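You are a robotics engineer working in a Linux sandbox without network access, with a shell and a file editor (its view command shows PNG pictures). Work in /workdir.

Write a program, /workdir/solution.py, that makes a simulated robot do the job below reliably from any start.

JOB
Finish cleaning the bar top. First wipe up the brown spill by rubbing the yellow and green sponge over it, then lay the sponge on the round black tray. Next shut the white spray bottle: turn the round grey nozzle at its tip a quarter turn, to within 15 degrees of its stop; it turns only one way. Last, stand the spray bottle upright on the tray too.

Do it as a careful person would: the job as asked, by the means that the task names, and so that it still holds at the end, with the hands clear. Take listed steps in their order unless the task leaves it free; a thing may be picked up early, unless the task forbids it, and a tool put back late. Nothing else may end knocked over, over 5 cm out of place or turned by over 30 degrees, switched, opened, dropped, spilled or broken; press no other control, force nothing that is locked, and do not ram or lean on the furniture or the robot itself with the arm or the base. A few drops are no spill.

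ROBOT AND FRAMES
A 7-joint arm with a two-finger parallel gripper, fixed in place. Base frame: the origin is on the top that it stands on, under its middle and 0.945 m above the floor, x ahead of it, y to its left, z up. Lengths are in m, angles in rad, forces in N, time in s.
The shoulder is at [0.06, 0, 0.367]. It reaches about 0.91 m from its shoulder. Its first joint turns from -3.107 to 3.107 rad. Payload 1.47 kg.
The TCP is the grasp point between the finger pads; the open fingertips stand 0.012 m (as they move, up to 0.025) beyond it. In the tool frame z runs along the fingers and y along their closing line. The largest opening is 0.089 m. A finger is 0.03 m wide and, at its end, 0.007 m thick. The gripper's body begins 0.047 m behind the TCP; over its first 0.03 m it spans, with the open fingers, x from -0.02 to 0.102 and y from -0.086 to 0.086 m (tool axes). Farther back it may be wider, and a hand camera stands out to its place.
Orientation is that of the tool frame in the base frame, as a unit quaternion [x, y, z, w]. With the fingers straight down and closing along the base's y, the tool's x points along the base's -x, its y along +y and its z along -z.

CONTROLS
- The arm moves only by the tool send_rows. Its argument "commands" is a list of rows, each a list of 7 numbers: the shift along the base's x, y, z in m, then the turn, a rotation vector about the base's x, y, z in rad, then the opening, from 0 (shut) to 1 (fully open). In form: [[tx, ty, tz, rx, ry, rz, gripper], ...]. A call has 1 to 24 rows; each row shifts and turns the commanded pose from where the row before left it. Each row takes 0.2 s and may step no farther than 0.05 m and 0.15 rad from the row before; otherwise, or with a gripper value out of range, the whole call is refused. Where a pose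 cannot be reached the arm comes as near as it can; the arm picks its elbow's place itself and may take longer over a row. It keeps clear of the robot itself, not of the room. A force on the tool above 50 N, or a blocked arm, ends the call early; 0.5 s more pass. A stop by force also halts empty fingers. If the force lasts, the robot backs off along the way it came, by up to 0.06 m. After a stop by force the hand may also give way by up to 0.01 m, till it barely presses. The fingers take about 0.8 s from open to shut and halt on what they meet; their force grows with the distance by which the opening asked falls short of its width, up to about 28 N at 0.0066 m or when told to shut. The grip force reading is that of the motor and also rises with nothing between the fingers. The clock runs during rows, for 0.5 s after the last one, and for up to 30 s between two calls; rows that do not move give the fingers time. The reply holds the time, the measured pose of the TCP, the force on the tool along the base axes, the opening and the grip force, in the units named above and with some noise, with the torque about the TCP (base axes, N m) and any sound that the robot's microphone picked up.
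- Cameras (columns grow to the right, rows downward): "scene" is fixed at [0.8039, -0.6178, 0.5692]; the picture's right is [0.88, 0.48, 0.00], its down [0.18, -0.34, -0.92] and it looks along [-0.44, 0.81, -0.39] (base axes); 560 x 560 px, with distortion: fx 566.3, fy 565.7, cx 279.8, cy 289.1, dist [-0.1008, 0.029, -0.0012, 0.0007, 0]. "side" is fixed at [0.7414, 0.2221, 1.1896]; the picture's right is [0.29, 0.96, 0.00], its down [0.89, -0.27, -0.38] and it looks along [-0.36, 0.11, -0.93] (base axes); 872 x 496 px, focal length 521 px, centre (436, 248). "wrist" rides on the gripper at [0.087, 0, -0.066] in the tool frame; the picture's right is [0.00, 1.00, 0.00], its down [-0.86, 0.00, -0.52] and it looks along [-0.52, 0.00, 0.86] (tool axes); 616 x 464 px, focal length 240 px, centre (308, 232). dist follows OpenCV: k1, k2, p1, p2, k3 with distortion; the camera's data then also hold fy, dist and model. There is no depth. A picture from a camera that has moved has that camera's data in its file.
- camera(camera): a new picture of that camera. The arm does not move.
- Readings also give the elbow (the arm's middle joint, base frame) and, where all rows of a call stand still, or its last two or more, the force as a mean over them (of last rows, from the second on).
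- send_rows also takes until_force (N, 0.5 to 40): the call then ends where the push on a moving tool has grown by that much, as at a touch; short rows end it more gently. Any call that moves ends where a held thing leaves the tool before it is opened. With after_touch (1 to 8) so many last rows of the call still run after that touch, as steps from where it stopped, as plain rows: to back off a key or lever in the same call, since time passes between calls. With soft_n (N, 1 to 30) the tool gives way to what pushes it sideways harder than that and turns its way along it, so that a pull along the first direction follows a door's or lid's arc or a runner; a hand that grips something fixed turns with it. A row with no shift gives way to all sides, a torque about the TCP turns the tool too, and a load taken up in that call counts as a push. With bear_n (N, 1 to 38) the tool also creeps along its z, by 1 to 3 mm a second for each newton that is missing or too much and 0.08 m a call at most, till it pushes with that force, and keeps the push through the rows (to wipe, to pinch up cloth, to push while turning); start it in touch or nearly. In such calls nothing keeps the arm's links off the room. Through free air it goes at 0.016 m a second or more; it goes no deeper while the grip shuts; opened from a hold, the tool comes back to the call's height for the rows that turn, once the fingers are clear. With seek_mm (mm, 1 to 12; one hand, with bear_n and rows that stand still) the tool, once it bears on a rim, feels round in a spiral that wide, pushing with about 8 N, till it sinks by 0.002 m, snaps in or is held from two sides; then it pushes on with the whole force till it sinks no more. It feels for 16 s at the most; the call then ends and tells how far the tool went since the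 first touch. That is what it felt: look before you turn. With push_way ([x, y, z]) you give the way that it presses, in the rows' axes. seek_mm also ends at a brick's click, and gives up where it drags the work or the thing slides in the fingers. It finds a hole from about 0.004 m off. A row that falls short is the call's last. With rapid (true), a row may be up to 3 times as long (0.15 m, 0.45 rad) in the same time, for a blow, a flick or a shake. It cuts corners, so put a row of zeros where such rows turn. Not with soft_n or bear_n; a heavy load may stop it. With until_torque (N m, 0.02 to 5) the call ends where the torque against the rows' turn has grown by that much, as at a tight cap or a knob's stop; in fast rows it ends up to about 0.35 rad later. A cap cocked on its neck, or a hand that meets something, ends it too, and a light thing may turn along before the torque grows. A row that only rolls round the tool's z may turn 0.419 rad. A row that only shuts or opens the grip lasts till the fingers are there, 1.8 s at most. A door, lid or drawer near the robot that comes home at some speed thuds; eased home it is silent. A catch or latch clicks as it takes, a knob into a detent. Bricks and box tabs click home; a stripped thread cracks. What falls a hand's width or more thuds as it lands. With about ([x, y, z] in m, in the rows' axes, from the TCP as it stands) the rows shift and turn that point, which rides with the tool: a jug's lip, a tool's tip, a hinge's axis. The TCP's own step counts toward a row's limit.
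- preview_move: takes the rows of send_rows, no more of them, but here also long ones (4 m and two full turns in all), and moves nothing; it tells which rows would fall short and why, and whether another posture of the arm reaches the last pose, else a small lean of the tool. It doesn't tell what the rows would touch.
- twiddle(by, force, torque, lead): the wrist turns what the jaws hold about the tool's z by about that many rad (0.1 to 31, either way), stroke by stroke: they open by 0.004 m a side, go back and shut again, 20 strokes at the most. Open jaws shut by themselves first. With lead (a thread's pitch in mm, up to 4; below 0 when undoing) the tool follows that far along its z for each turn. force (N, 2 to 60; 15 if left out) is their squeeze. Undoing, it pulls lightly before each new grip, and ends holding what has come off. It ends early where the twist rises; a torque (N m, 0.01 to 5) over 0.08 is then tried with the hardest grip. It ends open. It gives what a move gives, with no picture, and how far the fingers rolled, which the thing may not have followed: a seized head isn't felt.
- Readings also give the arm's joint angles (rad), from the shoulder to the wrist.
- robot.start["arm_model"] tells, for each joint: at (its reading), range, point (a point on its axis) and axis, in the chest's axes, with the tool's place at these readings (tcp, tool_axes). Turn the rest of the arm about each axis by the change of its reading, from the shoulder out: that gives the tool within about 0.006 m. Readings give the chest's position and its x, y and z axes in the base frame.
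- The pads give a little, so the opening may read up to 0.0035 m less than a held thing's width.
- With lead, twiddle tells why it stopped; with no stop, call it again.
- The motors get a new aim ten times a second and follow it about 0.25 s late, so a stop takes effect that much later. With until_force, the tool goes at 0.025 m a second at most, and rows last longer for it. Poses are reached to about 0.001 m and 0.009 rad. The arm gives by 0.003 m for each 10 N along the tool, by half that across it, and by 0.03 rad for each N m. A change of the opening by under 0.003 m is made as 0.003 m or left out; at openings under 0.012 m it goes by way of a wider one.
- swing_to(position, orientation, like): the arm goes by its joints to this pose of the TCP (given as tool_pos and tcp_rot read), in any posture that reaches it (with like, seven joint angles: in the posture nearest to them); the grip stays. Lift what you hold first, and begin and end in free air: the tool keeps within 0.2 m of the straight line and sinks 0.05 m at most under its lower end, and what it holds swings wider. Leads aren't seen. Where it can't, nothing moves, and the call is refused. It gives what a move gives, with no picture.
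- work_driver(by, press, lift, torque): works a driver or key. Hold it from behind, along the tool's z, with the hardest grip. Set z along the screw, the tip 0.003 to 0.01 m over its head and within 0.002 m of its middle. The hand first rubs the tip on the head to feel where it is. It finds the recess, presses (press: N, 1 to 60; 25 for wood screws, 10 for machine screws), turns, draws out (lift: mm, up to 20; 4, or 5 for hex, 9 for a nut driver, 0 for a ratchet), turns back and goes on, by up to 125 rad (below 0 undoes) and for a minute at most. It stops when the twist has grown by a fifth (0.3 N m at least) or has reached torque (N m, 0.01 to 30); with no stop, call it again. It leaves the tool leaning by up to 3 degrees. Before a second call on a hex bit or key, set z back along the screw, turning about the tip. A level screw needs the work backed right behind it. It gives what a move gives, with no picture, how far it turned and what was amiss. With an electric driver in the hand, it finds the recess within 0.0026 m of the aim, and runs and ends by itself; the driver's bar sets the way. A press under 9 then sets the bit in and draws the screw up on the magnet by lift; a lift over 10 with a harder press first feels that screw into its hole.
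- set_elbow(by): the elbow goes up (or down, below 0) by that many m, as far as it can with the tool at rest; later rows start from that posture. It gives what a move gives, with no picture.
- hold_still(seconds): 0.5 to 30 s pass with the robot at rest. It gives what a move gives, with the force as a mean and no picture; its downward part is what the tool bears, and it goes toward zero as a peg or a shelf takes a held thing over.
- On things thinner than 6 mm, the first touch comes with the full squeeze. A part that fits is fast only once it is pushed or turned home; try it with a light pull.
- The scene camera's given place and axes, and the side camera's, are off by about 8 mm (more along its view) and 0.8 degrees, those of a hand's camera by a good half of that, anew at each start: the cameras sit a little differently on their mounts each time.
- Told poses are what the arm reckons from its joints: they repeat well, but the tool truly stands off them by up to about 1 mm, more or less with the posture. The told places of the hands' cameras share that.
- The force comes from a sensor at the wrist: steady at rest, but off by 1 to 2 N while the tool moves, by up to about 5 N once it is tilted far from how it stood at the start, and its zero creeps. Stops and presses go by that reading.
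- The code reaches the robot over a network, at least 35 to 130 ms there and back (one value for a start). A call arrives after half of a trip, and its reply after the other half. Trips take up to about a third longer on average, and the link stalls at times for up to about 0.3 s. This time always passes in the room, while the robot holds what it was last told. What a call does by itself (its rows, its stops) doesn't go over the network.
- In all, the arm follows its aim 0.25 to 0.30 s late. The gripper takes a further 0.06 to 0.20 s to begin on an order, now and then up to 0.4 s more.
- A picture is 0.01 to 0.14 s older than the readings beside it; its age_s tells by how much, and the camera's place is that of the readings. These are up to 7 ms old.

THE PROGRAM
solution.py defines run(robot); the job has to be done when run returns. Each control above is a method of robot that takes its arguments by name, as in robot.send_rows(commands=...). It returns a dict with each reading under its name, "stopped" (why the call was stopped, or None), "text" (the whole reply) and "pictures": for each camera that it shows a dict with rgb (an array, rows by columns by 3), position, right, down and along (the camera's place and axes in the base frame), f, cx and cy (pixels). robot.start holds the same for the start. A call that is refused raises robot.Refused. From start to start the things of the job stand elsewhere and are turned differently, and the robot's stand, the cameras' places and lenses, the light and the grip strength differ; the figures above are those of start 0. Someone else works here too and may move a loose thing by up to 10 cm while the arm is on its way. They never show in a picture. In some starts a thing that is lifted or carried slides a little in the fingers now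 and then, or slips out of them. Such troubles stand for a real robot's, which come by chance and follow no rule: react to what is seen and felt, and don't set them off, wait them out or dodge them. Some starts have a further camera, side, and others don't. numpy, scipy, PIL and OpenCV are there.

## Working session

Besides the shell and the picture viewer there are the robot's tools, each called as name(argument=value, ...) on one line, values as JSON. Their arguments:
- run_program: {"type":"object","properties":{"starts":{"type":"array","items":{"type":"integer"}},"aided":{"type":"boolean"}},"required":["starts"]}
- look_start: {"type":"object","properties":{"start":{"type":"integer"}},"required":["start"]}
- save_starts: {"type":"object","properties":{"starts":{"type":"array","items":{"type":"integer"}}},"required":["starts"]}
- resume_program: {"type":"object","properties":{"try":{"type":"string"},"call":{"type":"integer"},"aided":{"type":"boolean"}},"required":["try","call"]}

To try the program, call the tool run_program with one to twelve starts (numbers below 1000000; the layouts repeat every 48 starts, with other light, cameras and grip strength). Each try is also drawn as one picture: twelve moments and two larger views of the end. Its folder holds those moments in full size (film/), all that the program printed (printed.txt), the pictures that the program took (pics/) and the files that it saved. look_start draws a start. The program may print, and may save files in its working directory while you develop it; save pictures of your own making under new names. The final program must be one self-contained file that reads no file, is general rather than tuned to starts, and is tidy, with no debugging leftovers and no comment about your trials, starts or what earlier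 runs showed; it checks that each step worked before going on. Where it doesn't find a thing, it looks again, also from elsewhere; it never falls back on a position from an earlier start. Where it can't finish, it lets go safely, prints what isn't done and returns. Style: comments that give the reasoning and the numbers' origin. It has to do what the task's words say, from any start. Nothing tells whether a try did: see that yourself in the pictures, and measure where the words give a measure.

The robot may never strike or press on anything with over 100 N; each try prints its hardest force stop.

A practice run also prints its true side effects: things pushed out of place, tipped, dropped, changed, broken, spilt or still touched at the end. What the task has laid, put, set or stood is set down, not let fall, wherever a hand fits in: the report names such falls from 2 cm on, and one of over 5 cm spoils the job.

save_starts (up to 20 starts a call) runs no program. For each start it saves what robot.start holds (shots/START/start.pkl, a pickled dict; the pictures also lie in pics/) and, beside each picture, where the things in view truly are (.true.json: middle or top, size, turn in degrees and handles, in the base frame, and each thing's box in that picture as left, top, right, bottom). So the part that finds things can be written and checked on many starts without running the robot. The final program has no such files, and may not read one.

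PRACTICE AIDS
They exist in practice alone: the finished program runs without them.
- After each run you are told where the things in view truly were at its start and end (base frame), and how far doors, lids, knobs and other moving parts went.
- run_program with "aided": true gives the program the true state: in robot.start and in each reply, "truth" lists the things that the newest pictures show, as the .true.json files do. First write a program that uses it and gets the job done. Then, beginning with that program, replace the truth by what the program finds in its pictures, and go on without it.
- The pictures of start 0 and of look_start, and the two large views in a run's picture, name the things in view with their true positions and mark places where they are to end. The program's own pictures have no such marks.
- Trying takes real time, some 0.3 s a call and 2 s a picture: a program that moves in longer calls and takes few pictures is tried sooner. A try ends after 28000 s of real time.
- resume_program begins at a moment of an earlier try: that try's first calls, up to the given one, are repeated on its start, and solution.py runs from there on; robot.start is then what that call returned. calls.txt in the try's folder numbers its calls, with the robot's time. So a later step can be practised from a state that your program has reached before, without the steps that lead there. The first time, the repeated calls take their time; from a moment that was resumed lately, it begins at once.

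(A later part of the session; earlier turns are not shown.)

```bash
cd /workdir/dev; cat p50_job.py
```

```text
# ---------------------------------------------------------------- grips and ways

CAMERA_PLACE = np.array([0.087, 0, -0.066])
# Things are best seen 12 degrees above the picture's middle, clear of the fingers.
SIGHT_LINE = np.array([-0.33, 0, 0.944])
CARRY = TRAY_RIM + 0.018         # loads ride just above the tray's rim
CARRY_POSES = 9
SPONGE_TURNS = np.radians(np.arange(-200, 201, 25))   # by which it may turn on its way
SPONGE_GRIP = 0.039              # squashes the 0.06 m sponge with about 7 N
SPONGE_BALLS = np.array([(x, y, 0.016, 0.018) for x in (-.03, 0, .03) for y in (-.015, .015)])
PRESS_GAP = 0.025                # both fingertips fit on the sponge
NOZZLE_GAP = 0.042               # 0.009 m to spare on each side
# Where they hold the neck, the fingers' backs are level with the trigger's tip and
# would hook it if opened. So they come and go lower down, by these steps of opening
# and depth, which follow the shoulder as it widens from the 0.031 m neck.
NECK_STEPS = ((0.039, 0.005), (0.046, 0.011), (0.058, 0.014))
NECK_GAP, NECK_DUCK = NECK_STEPS[-1]
MOST_SLIDE = 0.03                # of the bottle in the fingers, till its head is on them


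def camera_poses(target, distances, elevations, azimuths):
    """Tool poses that aim the camera at a point, and the azimuth of each."""
    poses, sides = [], []
    for distance, elevation, azimuth in product(distances, np.radians(elevations), azimuths):
        out = np.cos(elevation) * heading(azimuth) + np.sin(elevation) * EZ
        level = tool_frame(-out, heading(azimuth + np.pi / 2))
        for roll in np.radians(np.arange(0, 360, 60)):
            rot = level @ turn(EZ, roll) @ tool_frame(SIGHT_LINE, EY).T
            poses.append((target + distance * out - rot @ CAMERA_PLACE, rot))
            sides.append(azimuth)
    return poses, np.array(sides)


def sameness(sides, taken):
    """A cost for looking again from within 70 degrees of a side already taken."""
    return sum(0.04 * np.maximum(0, 1.2 - abs(wrap(sides - side))) for side in taken)


def holding(thing, grip):
    """The tool's pose, for a grip given in the thing's own frame."""
    return thing.to_base(grip[0]), turn(EZ, thing.yaw) @ grip[1]


def carry_places(start, goal, bow=0.0):
    """A level way from above one place to above another, bowed to one side."""
    way = (goal.place - start.place) * LEVEL
    aside = bow * np.cross(EZ, way) / (np.linalg.norm(way) + 0.01)
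    return [Thing(start.place * LEVEL + CARRY * EZ + share * way + np.sin(np.pi * share) * aside,
                  start.yaw + share * (goal.yaw - start.yaw))
            for share in np.linspace(0, 1, CARRY_POSES)]


def lowest_corner(rot, gap):
    """From the TCP to the middle between the fingertips' lowest corners."""
    side = -np.sign(np.round(rot[2, 0], 6)) * FINGER_WIDTH / 2
    return rot @ np.array([side, 0, fingertip(gap)])


def sponge_grips():
    """Grips across the sponge's width, leaning up to 30 degrees along it, with their
    costs. The tips stay 0.009 m above its underside: it squashes 0.005 m in wiping."""
    for lean, flip in product(np.radians([0, 15, -15, 30, -30]), (1, -1)):
        rot = tool_frame(np.sin(lean) * EX - np.cos(lean) * EZ, flip * EY)
        pads = -(fingertip(SPONGE_GRIP) - 0.011) * rot[:, 2]
        height = 0.009 - lowest_corner(rot, SPONGE_GRIP)[2]
        yield (pads * LEVEL + height * EZ, rot), 0.012 * abs(lean)


def wipe_track(spill, yaw):
    """Zigzag of sponge places over the spill's points. It moves broadside on,
    in lanes a third of its length apart, and its middle reaches the spill's ends."""
    frame = Thing(spill.mean(0), yaw)
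    own = frame.to_own(spill)
    low, high = own.min(0), own.max(0)
    middle = (low + high) / 2
    half = max((high[0] - low[0]) / 2 - 0.024, 0.004)
    stroke = max((high[1] - low[1]) / 2, 0.025)
    lanes = np.linspace(-half, half, int(np.ceil(2 * half / 0.032)) + 1)
    return [Thing(frame.to_base(middle + [lane, end * (-1) ** k * stroke, 0]), yaw)
            for k, lane in enumerate(lanes) for end in (-1, 1)]


def nozzle_grip(slant, roll, flip):
    """Pads on the nozzle's sides, in the bottle's frame. Slant 0 comes from the
    front, 90 degrees square to the axis; the whole is rolled about the axis. The
    fingers' leading corner stays 0.003 m short of the head."""
    along = np.cos(slant) * EX - np.sin(slant) * EZ
    across = np.sin(slant) * EX + np.cos(slant) * EZ
    past_axis = 0.009 * np.cos(2 * slant) if slant else FINGER_WIDTH / 2
    corner = np.array([NOZZLE_ROOT - 0.003, 0, past_axis])
    tcp = corner - FINGER_WIDTH / 2 * across - fingertip(2 * NOZZLE_RADIUS) * along
    return NOZZLE_Z * EZ + turn(EX, roll) @ tcp, turn(EX, roll) @ tool_frame(along, flip * EY)


def neck_grips():
    """Nearly level grips on the neck, with their costs. Should the bottle slide, it
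    stays between the fingers up to its head. The more they dip, the more askew it
    hangs; and beyond 75 degrees from the tail, one of them comes near the trigger."""
    for side, dip in product(np.radians(np.arange(-120, 121, 15)), np.radians([0, 6, 12, 20])):
        along = -np.cos(dip) * heading(side) - np.sin(dip) * EZ
        rot = tool_frame(along, heading(side + np.pi / 2))
        by_trigger = max(0, abs(side) - np.radians(75))
        if by_trigger * dip < 0.2:
            yield (NECK_Z * EZ - 0.011 * along, rot), 0.15 * dip ** 2 + 0.025 * by_trigger ** 2


# ---------------------------------------------------------------- the job

# A picture with nothing usable in it can leave the arithmetic with empty arrays.
SETBACKS = (Trouble, ValueError, IndexError, cv2.error)


class Job:
    """Each step begins with a free hand, or with the sponge in it, and raises
    Trouble where its own checks fail."""

    TRIES = 5

    def __init__(self, robot):
        self.arm = Arm(robot.start)
        self.room = Room(self.arm)
        self.hand = Hand(robot, self.arm, self.room)
        self.offsets = cycle((0, 0.25, -0.25, 0.12, -0.12))   # no two sweeps alike
        self.views = []          # the pictures that the map is made from
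        self.spill = None        # points all over it, as first seen
        self.wet = None          # those still to be wiped
        self.holds, self.grip = "", None     # what is held, and how, in its own frame
        self.unloaded = 0.0      # the load that the hand reads without the bottle
        self.untwisted = None    # and the torque
        self.nozzle = 90         # degrees that it has still to turn
        self.least_match = 0.5   # of a picture that shows the bottle in its place
        self.alarm = None        # the pose and match when one last did not

    def attempt(self, step):
        """Run a step. After trouble: let go, look at things anew, and try again."""
        for again in range(self.TRIES):
            try:
                if again and self.room.clutter is not None:
                    self.map_room()
                step()
                return True
            except SETBACKS as trouble:
                print(f"{step.__name__}: {trouble}")
                with suppress(*SETBACKS):
                    self.let_go()
        return False

    def plan(self, paths, stages, costs=0.0, from_here=False):
        now = self.hand.posture
        return self.room.plan(paths, stages, now, np.array(costs), now if from_here else None)

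    # ------------------------------------------------------------ looking

    def look_from(self, poses, costs):
        """Take a picture from the best of these poses; gives it and the index."""
        plan = self.plan([[pose] for pose in poses], [Stage(self.hand.gap)], costs)
        if plan is None:
            raise Trouble("no place to look from")
        self.hand.travel(plan.posture)
        return self.hand.picture(), plan.index

    def overview(self, place, count=2):
        """Pictures of a place's surroundings from high up, from different sides."""
        azimuths = (np.arange(8) + self.room.random.random()) * np.pi / 4
        poses, sides = camera_poses(place * LEVEL + 0.12 * EZ, (0.4, 0.5), (50, 70), azimuths)
        views, taken = [], []
        for _ in range(count):
            view, index = self.look_from(poses, sameness(sides, taken))
            views.append(view)
            taken.append(sides[index])
        return views

    def sweep(self):
        """Pictures of all that lies within reach, from about 0.65 m up: out along
        an inner arc and back along an outer one. The hand is rolled and leant
        differently for each, which the camera's calibration needs."""
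        hand, offset = self.hand, next(self.offsets)
        if self.room.clutter is None and hand.pose[0][2] < 0.52:
            hand.move([shifted(hand.pose, (0.52 - hand.pose[0][2]) * EZ)], speed=0.15)
        way = 1 if hand.posture[0] > 0 else -1
        inner = [(way * (turned + offset), -0.55, 0, 1.9, -0.3 * roll, 1.7, roll) for turned, roll
                 in zip((1.0, 0.5, 0, -0.5, -1.0), way * np.array([-1.5, 0, 1.5, 0, -1.5]))]
        outer = [(way * (turned + offset), 0.35, 0, 1.05, -0.25 * roll, 1.5, roll) for turned, roll
                 in zip((-0.95, -0.5, 0, 0.5, 0.95), way * np.array([0, -1.0, 0, 1.0, 0]))]
        views = []
        for posture in inner + outer:
            hand.travel(np.array(posture, float))
            views.append(hand.picture())
        return views

    def survey(self):
        """Calibrate the camera, find the four things and map the rest."""
        room = self.room
        self.hand.grip(MAX_GAP)
        self.views.clear()
        self.views = views = self.sweep()
        if not self.hand.mount.calibrate(views):
            raise Trouble("the camera could not be calibrated")
        room.tray = find_tray(views) or room.tray
        room.bottle = find_bottle(views) or room.bottle
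        room.sponge = find_sponge(views, room.tray) or room.sponge
        if self.spill is None:
            self.spill = self.wet = find_spill(views)
        things = dict(tray=room.tray, bottle=room.bottle, sponge=room.sponge, spill=self.spill)
        missing = [name for name, thing in things.items() if thing is None]
        if missing:
            raise Trouble("not found: " + ", ".join(missing))
        self.map_room()

    def map_room(self):
        """Look round the two things that are to be gripped, and map the clutter."""
        room = self.room
        by_bottle = self.overview(room.bottle.place)
        room.bottle = find_bottle(by_bottle, room.bottle) or room.bottle
        by_sponge = self.overview(room.sponge.place)
        room.sponge = find_sponge(by_sponge, room.tray) or room.sponge
        self.views = self.views[:14] + by_bottle + by_sponge      # the first survey's all stay
        room.clutter = map_clutter(self.views, room, self.spill)

    def relocate(self, find, last, name):
        """Look for a thing round its last place, then everywhere."""
        for look in (lambda: self.overview(last.place), lambda: self.overview(last.place, 3), self.sweep):
            thing = find(look())
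            if thing is not None:
                return thing
        raise Trouble(f"the {name} is not to be seen")

    def see_sponge(self, views=None):
        """Update the sponge, by default from where the hand is; tells whether
        that shows it lying as thought, as nearly as a grip needs."""
        room, before = self.room, self.room.sponge
        find = partial(find_sponge, tray=room.tray)
        seen = find(views or [self.hand.picture()])
        if seen is None:
            room.sponge = self.relocate(find, before, "sponge")
            return False
        turned = wrap(seen.yaw - before.yaw, np.pi)
        room.sponge = seen._replace(yaw=before.yaw + turned)
        return (level_distance(seen.place, before.place) < 0.012 and abs(turned) < 0.2
                and sponge_size(seen.rest)[2] == sponge_size(before.rest)[2])

    def see_tray(self):
        """Update the tray, and the sponge on it, from above; gives the pictures."""
        room = self.room
        views = self.overview(room.tray.place)
        room.tray = find_tray(views, room.tray) or self.relocate(find_tray, room.tray, "tray")
        self.see_sponge(views)
        return views

    def on_tray(self, thing):
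        """Whether the sponge or the bottle, 0.11 m long at most, is within the rim."""
        return (level_distance(thing.place, self.room.tray.place) < TRAY_RADIUS - 0.065
                and thing.rest in ("flat", "flipped"))

    # ------------------------------------------------------------ holding and letting go

    def held_thing(self):
        """Where the held thing is now, going by the grip."""
        pos, rot = self.hand.pose
        own = rot @ self.grip[1].T
        yaw = np.arctan2(own[1, 0] - own[0, 1], own[0, 0] + own[1, 1])
        return Thing(pos - turn(EZ, yaw) @ self.grip[0], yaw)

    def resting(self, thing):
        """The thing as it would rest on the bar or the tray below it."""
        inside = level_distance(thing.place, self.room.tray.place) < TRAY_RADIUS
        return thing._replace(place=thing.place * LEVEL + inside * TRAY_FLOOR * EZ)

    def lower(self, touch):
        """Lower the held thing till what is under it bears on it with this force.
        It may have slid in the fingers, so the whole way is felt for."""
        hand, here = self.hand, self.held_thing()
        lowest = shifted(hand.pose, self.resting(here).place - here.place - 0.005 * EZ)
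        hanging = hand.load()
        for _ in range(3):
            # The reading is noisy in motion, so a stop is confirmed at rest.
            stopped = hand.follow([lowest], speed=0.012, until_force=touch)
            if not stopped or hanging - hand.load() > 0.4 * touch:
                return

    def let_go(self):
        """Set down what is held, if anything, and draw the hand back from it."""
        hand, room = self.hand, self.room
        if not self.holds:
            return
        out = (self.held_thing().place - room.tray.place) * LEVEL
        off_rim = np.linalg.norm(out) - TRAY_RADIUS
        held = self.has_sponge() if self.holds == "sponge" else hand.gap > 0.01
        if held and abs(off_rim) < 0.07:
            hand.follow([shifted(hand.pose, (np.copysign(0.07, off_rim) - off_rim) * unit(out))],
                        until_force=5)
        if held:
            # The bottle weighs 8 N: most of that, so that it stands flat.
            self.lower(2.5 if self.holds == "sponge" else 5.5)
        thing, holds, self.holds = self.resting(self.held_thing()), self.holds, ""
        if holds == "sponge":
            room.sponge = thing
            hand.grip(SPONGE[1] + 0.018)
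            hand.move([shifted(hand.pose, 0.07 * EZ)])
        else:
            room.bottle = thing
            hand.move([backed_off(self.leave_neck() if held else hand.pose, 0.07)], speed=0.05)

    def leave_neck(self):
        """Open by steps while sinking between trigger and shoulder, and begin to withdraw;
< truncated lines 306-507 >
            self.check_sponge()
            hand.move([shifted(hand.pose, CARRY * EZ)], speed=0.06)
            left, share_seen = spill_remains(self.look_past_sponge(), self.spill)
            if len(left):
                self.wet = left
            elif share_seen > 0.85:
                break
        else:
            print("After three rubbings the bar could not be seen to be quite clean.")
        self.wet = np.zeros((0, 3))

    def look_past_sponge(self):
        """Pictures of the spill's place with the sponge held low, from two places,
        since a lamp's glare can hide brown from one."""
        hand, middle, views = self.hand, self.spill.mean(0), []
        rot = hand.pose[1]
        sight = rot @ np.array([-0.18, 0, 0.984])    # 21 degrees above the picture's middle
        options = list(product((0.2, 0.25), (0.06, 0.03, 0)))
        for side in (-1, 1, 0):
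            poses = [(middle + sight * height / sight[2] + side * aside * rot[:, 1] - rot @ CAMERA_PLACE, rot)
                     for height, aside in options]
            paths = [[between(hand.pose, pose, share) for share in (1 / 3, 2 / 3, 1)] for pose in poses]
            plan = len(views) < 2 and self.plan(paths, [self.sponge_stage()] * 3,
                                                [0.2 * (h - a) for h, a in options], from_here=True)
            if plan:
                hand.move([poses[plan.index]])
                self.check_sponge()
                views.append(hand.picture())
        return views or [hand.picture()]

    def lay_sponge(self):
        hand, room = self.hand, self.room
        if not self.holds:
            self.take_sponge()
        for _ in range(3):
            yaw = self.held_thing().yaw
            options = list(product(self.sponge_places(), np.radians([0, 40, -40, 80, -80])))
            goal = self.carry_sponge([[Thing(place, yaw + turned)] for (place, _), turned in options],
                                     [cost + 0.003 * abs(turned) for (_, cost), turned in options])
            room.tray = find_tray([hand.picture()], room.tray) or room.tray
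            if level_distance(goal.place, room.tray.place) < TRAY_FLAT - 0.055:
                break
        self.check_sponge()
        self.let_go()
        self.see_sponge()
        if not self.on_tray(room.sponge):
            raise Trouble("the sponge does not lie on the tray")

    # ------------------------------------------------------------ the bottle

    def study_bottle(self, taken):
        """Fix the bottle's pose from two close views, best a little ahead of its
        sides, where nozzle and trigger show; gives them. `taken` gathers their sides."""
        room, views = self.room, []
        self.hand.grip(NOZZLE_GAP)
        for _ in range(7):
            bottle = room.bottle
            poses, sides = camera_poses(bottle.to_base([-0.025, 0, 0.24]), (0.19, 0.23), (30, 50),
                                        bottle.yaw + np.radians(np.arange(40, 321, 20)))
            off_best = abs(abs(wrap(sides - bottle.yaw)) - np.radians(105))
            # Kept above it, the hand cannot run into a bottle that has been moved.
            low = np.array([pos[2] < NOZZLE_Z + 0.045 for pos, _ in poses])
            view, index = self.look_from(poses, 0.006 * off_best + 0.01 * low + sameness(sides, taken))
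            taken.append(sides[index])
            views.append(view)
            found = find_bottle(views, bottle)
            if found is None or min(bottle_match([v], as_seen(v, found)) for v in views) < 0.5:
                # It has been moved meanwhile, or one of the views is poor.
                found = find_bottle([view], bottle)
                views = [view] if found else []
            room.bottle = found or self.relocate(partial(find_bottle, guess=bottle), bottle, "bottle")
            if len(views) == 2:
                break
        else:
            raise Trouble("the bottle's pose is unclear")
        if self.alarm and level_distance(*(b.to_base([NOZZLE_TIP, 0, 0]) for b in (self.alarm[0], found))) < 0.003:
            # It had not moved: from there, its edges merely show less well.
            self.least_match = self.alarm[1] - 0.05
        self.alarm = None
        return views

    def bottle_in_place(self):
        """Whether a picture from here shows the bottle where it is thought to be."""
        view, bottle = self.hand.picture(), self.room.bottle
        match = bottle_match([view], as_seen(view, bottle))
        if match < self.least_match:
            self.alarm = bottle, match
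            self.room.bottle = find_bottle([view], bottle) or bottle
        return match >= self.least_match

    def read_nozzle(self):
        """Look at the bottle, and at the nozzle's labels once it has been turned.
        They read true to 5 degrees; the fingers' own roll is the better measure,
        unless two pairs of views show that the nozzle has not followed it."""
        taken = []
        views = self.study_bottle(taken)
        if self.nozzle == 90:
            return
        scores = 0.4 * np.exp(-((np.arange(91) - self.nozzle) / 10) ** 2)
        scores += nozzle_scores(views, self.room.bottle)
        if abs(scores.argmax() - self.nozzle) > 8:
            scores += nozzle_scores(self.study_bottle(taken), self.room.bottle)
        # Labels that show clearly score about 1.5 a pair, burnt-out ones next to nothing.
        if abs(scores.argmax() - self.nozzle) > 8 and scores.max() > 0.5:
            self.nozzle = scores.argmax()

    def shut_nozzle(self):
        """Turn the nozzle till its OFF label is on top."""
        for _ in range(8):
            self.read_nozzle()
            if self.nozzle < 6:
                return
            # Where the arm cannot swing through it all, it takes a second grip.
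            if not any(self.turn_nozzle(np.radians(self.nozzle) / strokes) for strokes in (1, 2, 3)):
                raise Trouble("the nozzle is out of reach")
        raise Trouble("the nozzle does not follow the fingers")

    def turn_nozzle(self, angle):
        """One stroke, anticlockwise as seen from the front, which is the way from
        the OFF label to the top. False if the arm cannot make it."""
        hand, bottle, paths, costs = self.hand, self.room.bottle, [], []
        # The closing line never goes past upright, to keep off the trigger.
        firsts = np.linspace(angle - np.pi / 2, np.pi / 2, int((np.pi - angle) / 0.25) + 1)
        for slant, first, flip in product(np.radians([90, 68, 45, 22, 0]), firsts, (1, -1)):
            arc = [holding(bottle, nozzle_grip(slant, roll, flip)) for roll in np.linspace(first, first - angle, 9)]
            paths.append([backed_off(arc[0], 0.05)] + arc + [backed_off(arc[-1], 0.05)])
            costs.append(0.008 * abs(np.sin(2 * slant)) + 0.004 * abs(first - angle / 2) + 0.003 * (flip < 0))
        plan = self.plan(paths, [Stage(NOZZLE_GAP, touch="bottle")] * 11, costs)
        if plan is None:
            return False
        ready, *arc, _ = paths[plan.index]
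        hand.grip(NOZZLE_GAP)
        hand.travel(plan.posture)
        hand.move([ready])
        if not self.bottle_in_place() or hand.follow([arc[0]], speed=0.04) or not self.bottle_in_place():
            hand.move([ready], speed=0.05)
            hand.retrace()
            return True
        hand.follow([arc[0]])
        hand.grip(0)
        if abs(hand.gap - 2 * NOZZLE_RADIUS) < 0.004:
            # At the stop the twist would begin to tip the bottle.
            hand.follow(arc[1:], spin=0.3, origin=arc[0], until_torque=0.3)
            self.nozzle -= np.degrees(np.linalg.norm(pose_change(arc[0], hand.pose)[1]))
        hand.grip(NOZZLE_GAP)
        hand.move([backed_off(hand.pose, 0.05)], speed=0.05)
        return True

    def bottle_ways(self):
        """Ways for the bottle to places on the tray's level part, opposite the sponge,
        with their costs. A way is bowed where the straight one passes too near a thing."""
        room, tray = self.room, self.room.tray.place + TRAY_FLOOR * EZ
        away = np.arctan2(*(tray - room.sponge.place)[1::-1])

        def tightness(way):
            """By how much each place falls short of 0.025 m of clearance."""
            centres = np.array([place.to_base(BOTTLE_BALLS[:, :3]) for place in way])
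            free = np.min([room.clutter_distance(centres), room.sponge_distance(centres),
                           box_distance(centres, *PLATE)], 0)
            return np.maximum(0, 0.025 - (free - BOTTLE_BALLS[:, 3]).min(1))

        for (radius, side), turned in product(((0.06, 0), (0.08, 0.7), (0.08, -0.7), (0.09, 0)),
                                              np.radians([0, 40, -40, 80, -80, 120, -120])):
            goal = Thing(tray + radius * heading(away + side), room.bottle.yaw + turned)
            ways = [carry_places(room.bottle, goal, bow) + [goal] for bow in (0, 0.06, -0.06, 0.12, -0.12)]
            way = min(ways, key=lambda way: round(tightness(way)[1:].max(), 2))
            first, *later = tightness(way)
            if max(later) < max(0.02, first):
                yield way, (max(later) + 0.003 * abs(turned) + 0.03 * radius
                            + 0.03 * level_distance(goal.place, room.bottle.place))

    def stand_bottle(self):
        """Carry the bottle by its neck, level and low, and set it on the tray."""
        hand, room = self.hand, self.room
        self.see_tray()
        if not self.on_tray(room.sponge):
            self.lay_sponge()
        self.study_bottle([])
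        paths, costs, grips = [], [], []
        for (way, way_cost), (grip, grip_cost) in product(self.bottle_ways(), neck_grips()):
            *carry, last = [holding(place, grip) for place in way]
            first, last = (shifted(pose, -NECK_DUCK * EZ) for pose in (holding(room.bottle, grip), last))
            paths.append([backed_off(first, 0.07), first, *carry, last, backed_off(last, 0.07)])
            costs.append(way_cost + grip_cost)
            grips.append(grip)
        stages = ([Stage(NECK_GAP, touch="bottle")] * 2 + [Stage(NECK_WIDTH, carrying_bottle=True)] * CARRY_POSES
                  + [Stage(NECK_GAP, carrying_bottle=True)] * 2)
        plan = paths and self.plan(paths, stages, costs)
        if not plan:
            raise Trouble("no way to carry the bottle to the tray")
        ready, low, *carry = paths[plan.index][:-2]
        hand.grip(NECK_GAP)
        hand.travel(plan.posture)
        hand.move([ready])
        if not self.bottle_in_place():
            hand.retrace()
            raise Trouble("the bottle is not where it was")
        self.unloaded, self.untwisted = hand.load(), hand.torque
        if not hand.follow([low], speed=0.04):
            for gap, duck in NECK_STEPS[-2::-1]:
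                hand.follow([shifted(low, (NECK_DUCK - duck) * EZ)], speed=0.03)
                hand.grip(gap)
            hand.grip(0)         # the pads ride up the shoulder as they take the weight
        if not -0.004 < hand.gap - NECK_WIDTH < 0.009:
            hand.grip(NECK_GAP)
            hand.move([low, ready], speed=0.04)
            hand.retrace()
            raise Trouble("the fingers missed the bottle's neck")
        self.holds, self.grip = "bottle", grips[plan.index]
        self.carry_bottle(carry)
        self.let_go()

    def carry_bottle(self, poses):
        """Go in short legs, so that a bottle that slips is not dragged along. By
        the tray's rim, the hand rises by as much as the bottle has slid down."""
        hand, slid = self.hand, 0.0
        for leg, pose in enumerate(poses):
            if leg and abs(level_distance(pose[0], self.room.tray.place) - TRAY_RADIUS) < 0.08:
                before, slid = slid, self.slide()
                if slid > before:
                    hand.move([shifted(hand.pose, (slid - before) * EZ)], speed=0.06)
            hand.move([shifted(pose, slid * EZ)], speed=0.06, spin=0.3)
            if not self.bottle_hangs():
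                hand.rest(1.0)           # for a steadier reading
                if not self.bottle_hangs():
                    hand.move([shifted(hand.pose, (MOST_SLIDE - slid) * EZ)], speed=0.06)
                    self.right_bottle()
                    raise Trouble("the bottle has slipped in the fingers")

    def slide(self):
        """How far the held bottle has slid down, going by the outline of its head."""
        view, here = self.hand.picture(), self.held_thing()
        return max(np.linspace(0, MOST_SLIDE, 11), key=lambda by: bottle_match(
            [view], as_seen(view, here._replace(place=here.place - by * EZ))))

    def lean(self):
        """The turn that would bring the held bottle's weight under its neck."""
        pos, rot = self.hand.pose
        aside = np.cross(rot @ (self.hand.torque - self.untwisted), EZ) / BOTTLE_WEIGHT
        return np.cross(EZ, pos + aside - self.held_thing().place) / BOTTLE_SWING

    def bottle_hangs(self):
        """Whether its weight is on the hand, and it is upright as nearly as can be felt:
        to 0.06 rad about the fingers' length and 0.1 rad about their closing line."""
        return (-self.hand.force[2] - self.unloaded > BOTTLE_WEIGHT / 2
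                and all(abs(self.lean() @ self.hand.pose[1]) < (0.13, 0.2, 0.13)))

    def right_bottle(self):
        """Turn the hand till the bottle hangs upright: set down askew, it would fall over."""
        hand = self.hand
        for _ in range(3):
            hand.rest(1.0)
            if np.linalg.norm(self.lean()) < 0.05:
                break
            righting = Rotation.from_rotvec(np.clip(self.lean(), -0.2, 0.2)).as_matrix()
            hand.follow([(hand.pose[0], righting @ hand.pose[1])], spin=0.15)

    def inspect(self):
        """With the hand well away, see that both things are on the tray; else put that right."""
        room = self.room
        for _ in range(3):
            find = partial(find_bottle, guess=room.bottle)
            room.bottle = self.resting(find(self.see_tray()) or self.relocate(find, room.bottle, "upright bottle"))
            if not self.on_tray(room.sponge):
                self.lay_sponge()
            elif not self.on_tray(room.bottle):
                self.stand_bottle()
            else:
                return
        raise Trouble("the things do not stay on the tray")


def run(robot):
    job = Job(robot)
    steps = [(job.survey, "finding the things"), (job.wipe, "wiping up the spill"),
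             (job.lay_sponge, "laying the sponge on the tray"), (job.shut_nozzle, "shutting the nozzle"),
             (job.stand_bottle, "standing the bottle on the tray"),
             (job.inspect, "making sure that sponge and bottle are on the tray")]
    for k, (step, _) in enumerate(steps):
        if not job.attempt(step):
            print("Not done:", "; ".join(name for _, name in steps[k:]))
            return
    print("The spill is wiped up, the nozzle is shut, and sponge and bottle are on the tray.")
```

```bash
cd /workdir/dev; cat p00_head.py p40_hand.py; cat brief.py
```

```text
"""Wipe up the spill, lay the sponge on the tray, shut the spray bottle's nozzle
and stand the bottle on the tray.

Everything is found with the hand camera, which is first calibrated on its own
pictures. All else on the bar is mapped as an obstacle, and each grip is chosen
together with the arm's whole path that follows from it.
"""
from contextlib import suppress
from functools import cached_property, partial
from itertools import combinations, cycle, product
from typing import NamedTuple

import cv2
import numpy as np
from scipy import ndimage, optimize
from scipy.spatial import ConvexHull
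from scipy.spatial.transform import Rotation

# ---------------------------------------------------------------- moving

def between(a, b, share):
    """The pose that far along the straight way from pose a to pose b."""
    spin = Rotation.from_matrix(b[1] @ a[1].T).as_rotvec()
    return a[0] + share * (b[0] - a[0]), Rotation.from_rotvec(share * spin).as_matrix() @ a[1]


def pose_change(a, b):
    return b[0] - a[0], Rotation.from_matrix(b[1] @ a[1].T).as_rotvec()


def shifted(pose, by):
    return pose[0] + by, pose[1]


def backed_off(pose, distance):
    return shifted(pose, -distance * pose[1][:, 2])


class Hand:
    """The robot's controls, in terms of poses, postures and openings."""

    ROW_TIME = 0.2

    def __init__(self, robot, arm, room):
        self.robot, self.arm, self.room = robot, arm, room
        self.reading = robot.start
        self.opening = MAX_GAP
        self.mount = Mount()
        self.trail = []          # postures that the last travel went through

    @property
    def pose(self):
        return (np.array(self.reading["tool_pos"]),
                Rotation.from_quat(self.reading["tcp_rot"]).as_matrix())

    @property
    def posture(self):
        return np.array(self.reading["joint angles"])

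    @property
    def gap(self):
        return self.reading["finger_gap"]

    @property
    def squeeze(self):
        return self.reading["gripper_force"]

    @property
    def force(self):
        return np.array(self.reading["ft_force"])

    @property
    def torque(self):
        """In the tool's frame, in which the sensor's error stays the same."""
        return self.reading["wrist_torque"] @ self.pose[1]

    def call(self, control, **arguments):
        try:
            self.reading = getattr(self.robot, control)(**arguments)
        except self.robot.Refused as refusal:
            raise Trouble(f"{control} was refused: {refusal}") from refusal
        return self.reading["stopped"]

    def send(self, steps, **options):
        """Run rows of shift and turn; gives the reason if they ended early."""
        rows = [[*map(float, step), self.opening / MAX_GAP] for step in steps]
        for first in range(0, len(rows), 24):
            stopped = self.call("send_rows", commands=rows[first:first + 24], **options)
            if stopped:
                return stopped
        return None

    def follow(self, poses, speed=0.1, spin=0.45, origin=None, **options):
        """Go straight from pose to pose, at these speeds (m/s, rad/s). With
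        `origin` the steps are taken as if the tool began there."""
        steps = []
        for a, b in zip([origin or self.pose] + list(poses), poses):
            shift, twist = pose_change(a, b)
            seconds = max(np.linalg.norm(shift) / speed, np.linalg.norm(twist) / spin)
            count = int(seconds / self.ROW_TIME) + 1
            steps += [np.concatenate([shift, twist]) / count] * count
        return self.send(steps, **options)

    def move(self, poses, **options):
        """Like follow, where nothing should end the move early."""
        stopped = self.follow(poses, **options)
        if stopped:
            raise Trouble(f"a move ended early: {stopped}")

    def grip(self, opening):
        if opening != self.opening or abs(self.gap - opening) > 0.004:
            self.opening = opening
            self.send(np.zeros((2, 6)))

    def load(self):
        """The downward force on the tool, as a mean at rest."""
        self.rest(1.0)
        return -self.force[2]

    def rest(self, seconds=0.5):
        self.call("hold_still", seconds=seconds)

    def travel(self, goal, stage=None):
        """Bring the arm into a posture through free air. Short swings keep
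        the robot on the planned line; if it strays, the way is planned anew."""
        stage, self.trail = stage or Stage(self.gap), []
        try:
            for _ in range(4):
                if (abs(self.posture - goal).max() < 0.01
                        or all(self.swing(corner) for corner in self.room.route(self.posture, goal, stage))):
                    return
            raise Trouble("the arm does not take the planned posture")
        except Trouble:
            self.room.shunned = np.vstack([self.room.shunned, goal])
            raise

    def retrace(self):
        """Go back the way of the last travel, which is known to be free."""
        while self.trail:
            self.swing_to(self.trail.pop())

    def swing_to(self, posture):
        pos, rot = self.arm.pose(posture)
        return self.call("swing_to", position=pos.tolist(), like=posture.tolist(),
                         orientation=Rotation.from_matrix(rot).as_quat().tolist())

    def swing(self, goal):
        """Move the joints linearly; tells whether the arm kept to that."""
        start = self.posture
        weights = np.array([1, 1, 1, 1, 0.7, 0.7, 0.4])   # wrist joints sweep less
        count = int((abs(goal - start) * weights).max() / 0.7) + 1
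        for q in np.linspace(start, goal, count + 1)[1:]:
            before, force = self.posture, self.force
            # The reading changes by up to 5 N with the tool's tilt; more is a touch.
            if self.swing_to(q) or min(np.linalg.norm([self.force, self.force - force], axis=1)) > 6:
                self.swing_to(before)
                raise Trouble("the hand has met something on its way")
            self.trail.append(before)
            # Joints in line may share a turn differently, so it is the links' places that count.
            there, here = (self.arm.balls(posture, hand_balls(self.gap))[0] for posture in (q, self.posture))
            if np.linalg.norm(there - here, axis=1)[len(LINK_BALLS[2]):].max() > 0.04:
                return False
        return True

    def picture(self):
        """A view from the hand camera, once the arm has settled."""
        self.rest()
        picture = self.robot.camera(camera="wrist")["pictures"]["wrist"]
        return View(picture, self.mount, self.pose, self.gap,
                    self.arm.balls(self.posture, hand_balls(self.gap)))


# compact digest of a spy log: perception failures, matches, plan clearances, early stops, force changes
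import sys,re,ast
import numpy as np
for d in sys.argv[1:]:
    LE=np.zeros(3);out=[];F0=None;prev=None
    for l in open(f'/workdir/runs/{d}/spy.txt'):
        l=l.rstrip();w=l.split()
        if not w: continue
        if w[0].startswith('find_'):
            if w[1]=='None':out.append(w[0][5:]+':NONE@'+str(prev))
        elif w[0]=='match':out.append('m'+w[1])
        elif w[0]=='nozzle_scores':out.append('noz'+w[1][1:]+w[2][:-1])
        elif w[0]=='spill_remains':out.append('left%s seen%.2f'%(w[1][1:],float(re.findall(r'\d+\.?\d*',w[2].replace('float64',''))[0])))
        elif w[0]=='plan':
            if w[1] not in('look_from','look_past_sponge'):out.append(w[1][:6]+':'+(w[4].strip(',') if len(w)>4 and w[3]!='None' else 'None'))
            elif w[3]=='None':out.append(w[1]+':None')
        elif w[0].isdigit():
            prev=w[0]
            m=re.search(r'F (\[.*?\]) M (\[.*?\]) gap (\S+) (\S+)(.*)',l)
            if not m: continue
            F=np.array(ast.literal_eval(m[1]));who=w[1].split('<')[0];rest=m[5].strip()
            if w[2]=='swing_to':
                if float(rest.split()[1])>.022 or len(rest)>9:out.append(f'[{w[0]} swing {rest[:90]}]')
                F0=F;continue
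            if who in('stand_bottle','leave_neck','turn_nozzle') and w[2]=='send_rows' and F0 is not None:
                dF=F-F0
                if np.linalg.norm(dF[:2])>1.0 or (who!='stand_bottle' and abs(dF[2])>1.2):out.append(f'[{w[0]} {who[:5]} dF {np.round(dF,1).tolist()} g{m[3]}]')
            if rest and 'as much as was' not in rest:out.append(f'[{w[0]} {who} {rest[:110]}]')
            elif rest and who not in('lower','wipe','press_and_draw'):out.append(f'[{w[0]} {who} {rest[:40]}]')
        elif w[0]=='hangs':
            v=np.array([float(x) for x in l[l.index('[')+1:l.index(']')].split()]);LE=np.maximum(LE,abs(v))
            if w[1]!='True':out.append('HANG '+l.strip())
        elif w[0]=='slid':
            if float(w[1])>.003:out.append('slid'+w[1])
        elif w[0]=='refit':
            if w[1]=='None':out.append('refitNone')
            else:
                v=np.array([float(x) for x in l[l.index('[')+1:l.index(']')].split()])
                if np.linalg.norm(v)>.003:out.append('refit%s'%v)
        elif w[0]=='END':out.append('peak'+w[-1])
        elif w[0] not in('TRUTH','LIMITS','like') and 'The spill is' not in l:out.append('\n!! '+l[:160]+'\n')
    print('==',d,' '.join(out),'lean',LE)
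```

run_program(starts=[234,235,236,237,238,239])

```text
start 234: the program ran to its end; ended at 290 s after 200 calls; force stops 0; side effects: none; picture: runs/024_start234/film.png
truly, at the start (base frame, m): sponge middle [0.631, 0.615, 0.016]; round tray middle [0.636, 0.212, 0.012], turned -135.0 degrees; spray bottle nozzle middle [0.186, 0.327, 0.259], turned to 90.0 degrees (shut 0.0, open 90.0); spray bottle middle [0.234, 0.34, 0.135], turned 16.0 degrees; spray bottle trigger middle [0.198, 0.33, 0.225], turned to -0.0 degrees (shut 0.0, open 20.0)
truly, at the end (base frame, m): sponge middle [0.701, 0.239, 0.02]; round tray middle [0.636, 0.212, 0.012], turned -135.0 degrees; spray bottle nozzle middle [0.511, 0.222, 0.263], turned to 0.4 degrees (shut 0.0, open 90.0); spray bottle middle [0.559, 0.236, 0.139], turned 16.0 degrees; spray bottle trigger middle [0.523, 0.226, 0.229], turned to -0.0 degrees (shut 0.0, open 20.0); ice cube middle [0.786, -0.01, 0.221], turned -128.0 degrees; ice cube middle [0.773, 0.001, 0.194], turned -141.0 degrees; ice cube middle [0.796, 0.02, 0.194], turned -137.0 degrees; twist-off cap middle [0.912, 0.368, 0.226], turned -105.0 degrees; sugar-rimmed glass middle [0.79, 0.004, 0.113], turned -135.0 degrees; scored flap middle [0.786, 0.363, 0.095], turned to 0.0 degrees (shut 0.0, open 80.0); plain tall glass middle [0.484, -0.039, 0.113], turned -135.0 degrees; pour spout middle [1.031, 0.267, 0.301], turned -111.0 degrees; ring pull middle [0.795, 0.383, 0.097], turned to -0.0 degrees (shut 0.0, open 85.0)
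truly, parts that move: spray bottle nozzle turns from 0 (shut) to 90 (open) degrees: 90 at the start, 0.3 to 90 on the way, 0.4 at the end; spray bottle trigger turns from 0 (shut) to 20 (open) degrees: -0 at the start, -0 to -0 on the way, -0 at the end; ring pull turns from 0 (shut) to 85 (open) degrees: -0 at the start, -0 to -0 on the way, -0 at the end; scored flap turns from 0 (shut) to 80 (open) degrees: 0 at the start, 0 to 0 on the way, 0 at the end; top bar drawer unit drawer slides from 0 (shut) to 475 (open) mm: 0 at the start, 0 to 0 on the way, 0 at the end; second bar drawer unit drawer slides from 0 (shut) to 475 (open) mm: 0 at the start, 0 to 0 on the way, 0 at the end
The spill is wiped up, the nozzle is shut, and sponge and bottle are on the tray.
END rss 451 peak 480

start 235: the program ran to its end; ended at 294 s after 193 calls; force stops 0; side effects: none; picture: runs/024_start235/film.png
truly, at the start (base frame, m): sponge middle [0.574, 0.618, 0.016]; round tray middle [0.636, 0.212, 0.012], turned -135.0 degrees; spray bottle nozzle middle [0.196, 0.274, 0.259], turned to 90.0 degrees (shut 0.0, open 90.0); spray bottle middle [0.197, 0.225, 0.135], turned -89.0 degrees; spray bottle trigger middle [0.197, 0.262, 0.225], turned to -0.0 degrees (shut 0.0, open 20.0)
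truly, at the end (base frame, m): sponge middle [0.708, 0.209, 0.02]; round tray middle [0.636, 0.212, 0.012], turned -135.0 degrees; spray bottle nozzle middle [0.531, 0.191, 0.263], turned to 0.0 degrees (shut 0.0, open 90.0); spray bottle middle [0.573, 0.216, 0.139], turned 31.0 degrees; spray bottle trigger middle [0.541, 0.197, 0.229], turned to -0.0 degrees (shut 0.0, open 20.0); ice cube middle [0.786, -0.01, 0.221], turned -128.0 degrees; ice cube middle [0.773, 0.001, 0.194], turned -141.0 degrees; ice cube middle [0.796, 0.02, 0.194], turned -137.0 degrees; twist-off cap middle [0.912, 0.368, 0.226], turned -105.0 degrees; sugar-rimmed glass middle [0.79, 0.004, 0.113], turned -135.0 degrees; scored flap middle [0.786, 0.363, 0.095], turned to 0.0 degrees (shut 0.0, open 80.0); plain tall glass middle [0.484, -0.039, 0.113], turned -135.0 degrees; ring pull middle [0.795, 0.383, 0.097], turned to -0.0 degrees (shut 0.0, open 85.0)
truly, parts that move: spray bottle nozzle turns from 0 (shut) to 90 (open) degrees: 90 at the start, 0 to 90 on the way, 0 at the end; spray bottle trigger turns from 0 (shut) to 20 (open) degrees: -0 at the start, -0 to -0 on the way, -0 at the end; ring pull turns from 0 (shut) to 85 (open) degrees: -0 at the start, -0 to -0 on the way, -0 at the end; scored flap turns from 0 (shut) to 80 (open) degrees: 0 at the start, 0 to 0 on the way, 0 at the end
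The spill is wiped up, the nozzle is shut, and sponge and bottle are on the tray.
END rss 452 peak 481

start 236: the program ran to its end; ended at 308 s after 200 calls; force stops 0; side effects: none; picture: runs/024_start236/film.png
truly, at the start (base frame, m): sponge middle [0.62, 0.605, 0.016]; round tray middle [0.636, 0.212, 0.012], turned -135.0 degrees; spray bottle nozzle middle [0.248, 0.191, 0.259], turned to 90.0 degrees (shut 0.0, open 90.0); spray bottle middle [0.295, 0.178, 0.135], turned -15.0 degrees; spray bottle trigger middle [0.26, 0.188, 0.225], turned to -0.0 degrees (shut 0.0, open 20.0)
truly, at the end (base frame, m): sponge middle [0.711, 0.219, 0.02]; round tray middle [0.636, 0.212, 0.012], turned -135.0 degrees; spray bottle nozzle middle [0.534, 0.18, 0.263], turned to 0.0 degrees (shut 0.0, open 90.0); spray bottle middle [0.576, 0.205, 0.139], turned 30.0 degrees; spray bottle trigger middle [0.544, 0.186, 0.229], turned to -0.0 degrees (shut 0.0, open 20.0); ice cube middle [0.786, -0.01, 0.221], turned -128.0 degrees; ice cube middle [0.773, 0.001, 0.194], turned -141.0 degrees; ice cube middle [0.796, 0.02, 0.194], turned -137.0 degrees; twist-off cap middle [0.912, 0.368, 0.226], turned -105.0 degrees; sugar-rimmed glass middle [0.79, 0.004, 0.113], turned -135.0 degrees; plain tall glass middle [0.484, -0.039, 0.113], turned -135.0 degrees; scored flap middle [0.786, 0.363, 0.095], turned to 0.0 degrees (shut 0.0, open 80.0); ring pull middle [0.795, 0.383, 0.097], turned to -0.0 degrees (shut 0.0, open 85.0); pour spout middle [1.031, 0.267, 0.301], turned -111.0 degrees
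truly, parts that move: spray bottle nozzle turns from 0 (shut) to 90 (open) degrees: 90 at the start, 0 to 90 on the way, 0 at the end; spray bottle trigger turns from 0 (shut) to 20 (open) degrees: -0 at the start, -0 to -0 on the way, -0 at the end; scored flap turns from 0 (shut) to 80 (open) degrees: 0 at the start, 0 to 0 on the way, 0 at the end; ring pull turns from 0 (shut) to 85 (open) degrees: -0 at the start, -0 to -0 on the way, -0 at the end; top bar drawer unit drawer slides from 0 (shut) to 475 (open) mm: 0 at the start, 0 to 0 on the way, 0 at the end; second bar drawer unit drawer slides from 0 (shut) to 475 (open) mm: 0 at the start, 0 to 0 on the way, 0 at the end
The spill is wiped up, the nozzle is shut, and sponge and bottle are on the tray.
END rss 455 peak 484

start 237: the program ran to its end; ended at 285 s after 186 calls; force stops 0; side effects: none; picture: runs/024_start237/film.png
truly, at the start (base frame, m): sponge middle [0.529, 0.542, 0.016]; round tray middle [0.636, 0.212, 0.012], turned -135.0 degrees; spray bottle nozzle middle [0.308, 0.366, 0.259], turned to 90.0 degrees (shut 0.0, open 90.0); spray bottle middle [0.316, 0.318, 0.135], turned -80.0 degrees; plain tall glass middle [0.484, -0.039, 0.113], turned -135.0 degrees; ice cube middle [0.399, -0.172, 0.07], turned -127.0 degrees; ice cube middle [0.44, -0.166, 0.07], turned -102.0 degrees; ice cube middle [0.382, -0.204, 0.073], turned -136.0 degrees; ice cube middle [0.416, -0.168, 0.047], turned -166.0 degrees; ice cube middle [0.381, -0.184, 0.049], turned -132.0 degrees; ice cube middle [0.464, -0.194, 0.067], turned -141.0 degrees; ice cube middle [0.363, -0.226, 0.069], turned -98.0 degrees; sugar dish middle [0.293, -0.011, 0.014], turned -135.0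 degrees; ice cube middle [0.366, -0.211, 0.044], turned -112.0 degrees; ice cube middle [0.396, -0.212, 0.045], turned -165.0 degrees; ice cube middle [0.414, -0.236, 0.061], turned -69.0 degrees
truly, at the end (base frame, m): sponge middle [0.667, 0.141, 0.02]; round tray middle [0.636, 0.212, 0.012], turned -135.0 degrees; spray bottle nozzle middle [0.588, 0.292, 0.263], turned to 0.0 degrees (shut 0.0, open 90.0); spray bottle middle [0.563, 0.25, 0.139], turned -121.0 degrees; spray bottle trigger middle [0.582, 0.282, 0.229], turned to -0.0 degrees (shut 0.0, open 20.0); ice cube middle [0.786, -0.01, 0.221], turned -128.0 degrees; plain tall glass middle [0.484, -0.039, 0.113], turned -135.0 degrees; sugar-rimmed glass middle [0.79, 0.004, 0.113], turned -135.0 degrees; coaster middle [0.403, 0.113, 0.003], turned -127.0 degrees; scored flap middle [0.786, 0.363, 0.095], turned to 0.0 degrees (shut 0.0, open 80.0)
truly, parts that move: spray bottle nozzle turns from 0 (shut) to 90 (open) degrees: 90 at the start, -0 to 90 on the way, 0 at the end; spray bottle trigger turns from 0 (shut) to 20 (open) degrees: -0 at the start, -0 to -0 on the way, -0 at the end; ring pull turns from 0 (shut) to 85 (open) degrees: -0 at the start, -0 to -0 on the way, -0 at the end; scored flap turns from 0 (shut) to 80 (open) degrees: 0 at the start, 0 to 0 on the way, 0 at the end
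The spill is wiped up, the nozzle is shut, and sponge and bottle are on the tray.
END rss 452 peak 481

start 238: the program ran to its end; ended at 416 s after 278 calls; force stops 0; side effects: none; picture: runs/024_start238/film.png
truly, at the start (base frame, m): sponge middle [0.562, 0.528, 0.016]; round tray middle [0.636, 0.212, 0.012], turned -135.0 degrees; spray bottle nozzle middle [0.214, 0.15, 0.259], turned to 90.0 degrees (shut 0.0, open 90.0); spray bottle middle [0.263, 0.153, 0.135], turned 3.0 degrees; spray bottle trigger middle [0.227, 0.151, 0.225], turned to -0.0 degrees (shut 0.0, open 20.0)
truly, at the end (base frame, m): sponge middle [0.71, 0.224, 0.02]; round tray middle [0.636, 0.212, 0.012], turned -135.0 degrees; spray bottle nozzle middle [0.531, 0.184, 0.263], turned to 0.0 degrees (shut 0.0, open 90.0); spray bottle middle [0.576, 0.203, 0.139], turned 23.0 degrees; spray bottle trigger middle [0.542, 0.189, 0.229], turned to -0.0 degrees (shut 0.0, open 20.0); ice cube middle [0.786, -0.01, 0.221], turned -128.0 degrees; ice cube middle [0.773, 0.001, 0.194], turned -141.0 degrees; ice cube middle [0.796, 0.02, 0.194], turned -137.0 degrees; twist-off cap middle [0.912, 0.368, 0.226], turned -105.0 degrees; sugar-rimmed glass middle [0.79, 0.004, 0.113], turned -135.0 degrees; scored flap middle [0.786, 0.363, 0.095], turned to 0.0 degrees (shut 0.0, open 80.0); plain tall glass middle [0.484, -0.039, 0.113], turned -135.0 degrees; ring pull middle [0.795, 0.383, 0.097], turned to -0.0 degrees (shut 0.0, open 85.0); pour spout middle [1.031, 0.267, 0.301], turned -111.0 degrees
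truly, parts that move: spray bottle nozzle turns from 0 (shut) to 90 (open) degrees: 90 at the start, 0 to 90 on the way, 0 at the end; spray bottle trigger turns from 0 (shut) to 20 (open) degrees: -0 at the start, -0 to -0 on the way, -0 at the end; top bar drawer unit drawer slides from 0 (shut) to 475 (open) mm: 0 at the start, 0 to 0 on the way, 0 at the end; scored flap turns from 0 (shut) to 80 (open) degrees: 0 at the start, 0 to 0 on the way, 0 at the end; ring pull turns from 0 (shut) to 85 (open) degrees: -0 at the start, -0 to -0 on the way, -0 at the end
stand_bottle: the bottle has slipped in the fingers
The spill is wiped up, the nozzle is shut, and sponge and bottle are on the tray.
END rss 517 peak 556

start 239: the program ran to its end; ended at 435 s after 292 calls; force stops 0; side effects: none; picture: runs/024_start239/film.png
truly, at the start (base frame, m): sponge middle [0.544, 0.622, 0.016]; round tray middle [0.636, 0.212, 0.012], turned -135.0 degrees; spray bottle nozzle middle [0.213, 0.373, 0.259], turned to 90.0 degrees (shut 0.0, open 90.0); spray bottle middle [0.261, 0.363, 0.135], turned -11.0 degrees; spray bottle trigger middle [0.225, 0.37, 0.225], turned to -0.0 degrees (shut 0.0, open 20.0)
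truly, at the end (base frame, m): sponge middle [0.704, 0.184, 0.02]; round tray middle [0.636, 0.212, 0.012], turned -135.0 degrees; spray bottle nozzle middle [0.539, 0.235, 0.263], turned to 0.2 degrees (shut 0.0, open 90.0); spray bottle middle [0.559, 0.189, 0.139], turned -67.0 degrees; spray bottle trigger middle [0.544, 0.223, 0.229], turned to -0.0 degrees (shut 0.0, open 20.0); ice cube middle [0.786, -0.01, 0.221], turned -128.0 degrees; ice cube middle [0.773, 0.001, 0.194], turned -141.0 degrees; ice cube middle [0.796, 0.02, 0.194], turned -137.0 degrees; plain tall glass middle [0.484, -0.039, 0.113], turned -135.0 degrees; sugar-rimmed glass middle [0.79, 0.004, 0.113], turned -135.0 degrees; twist-off cap middle [0.912, 0.368, 0.226], turned -105.0 degrees; scored flap middle [0.786, 0.363, 0.095], turned to 0.0 degrees (shut 0.0, open 80.0)
truly, parts that move: spray bottle nozzle turns from 0 (shut) to 90 (open) degrees: 90 at the start, 0.2 to 90 on the way, 0.2 at the end; spray bottle trigger turns from 0 (shut) to 20 (open) degrees: -0 at the start, -0 to -0 on the way, -0 at the end; ring pull turns from 0 (shut) to 85 (open) degrees: -0 at the start, -0 to -0 on the way, -0 at the end; scored flap turns from 0 (shut) to 80 (open) degrees: 0 at the start, 0 to 0 on the way, 0 at the end
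stand_bottle: the bottle has slipped in the fingers
The spill is wiped up, the nozzle is shut, and sponge and bottle are on the tray.
END rss 504 peak 544
```

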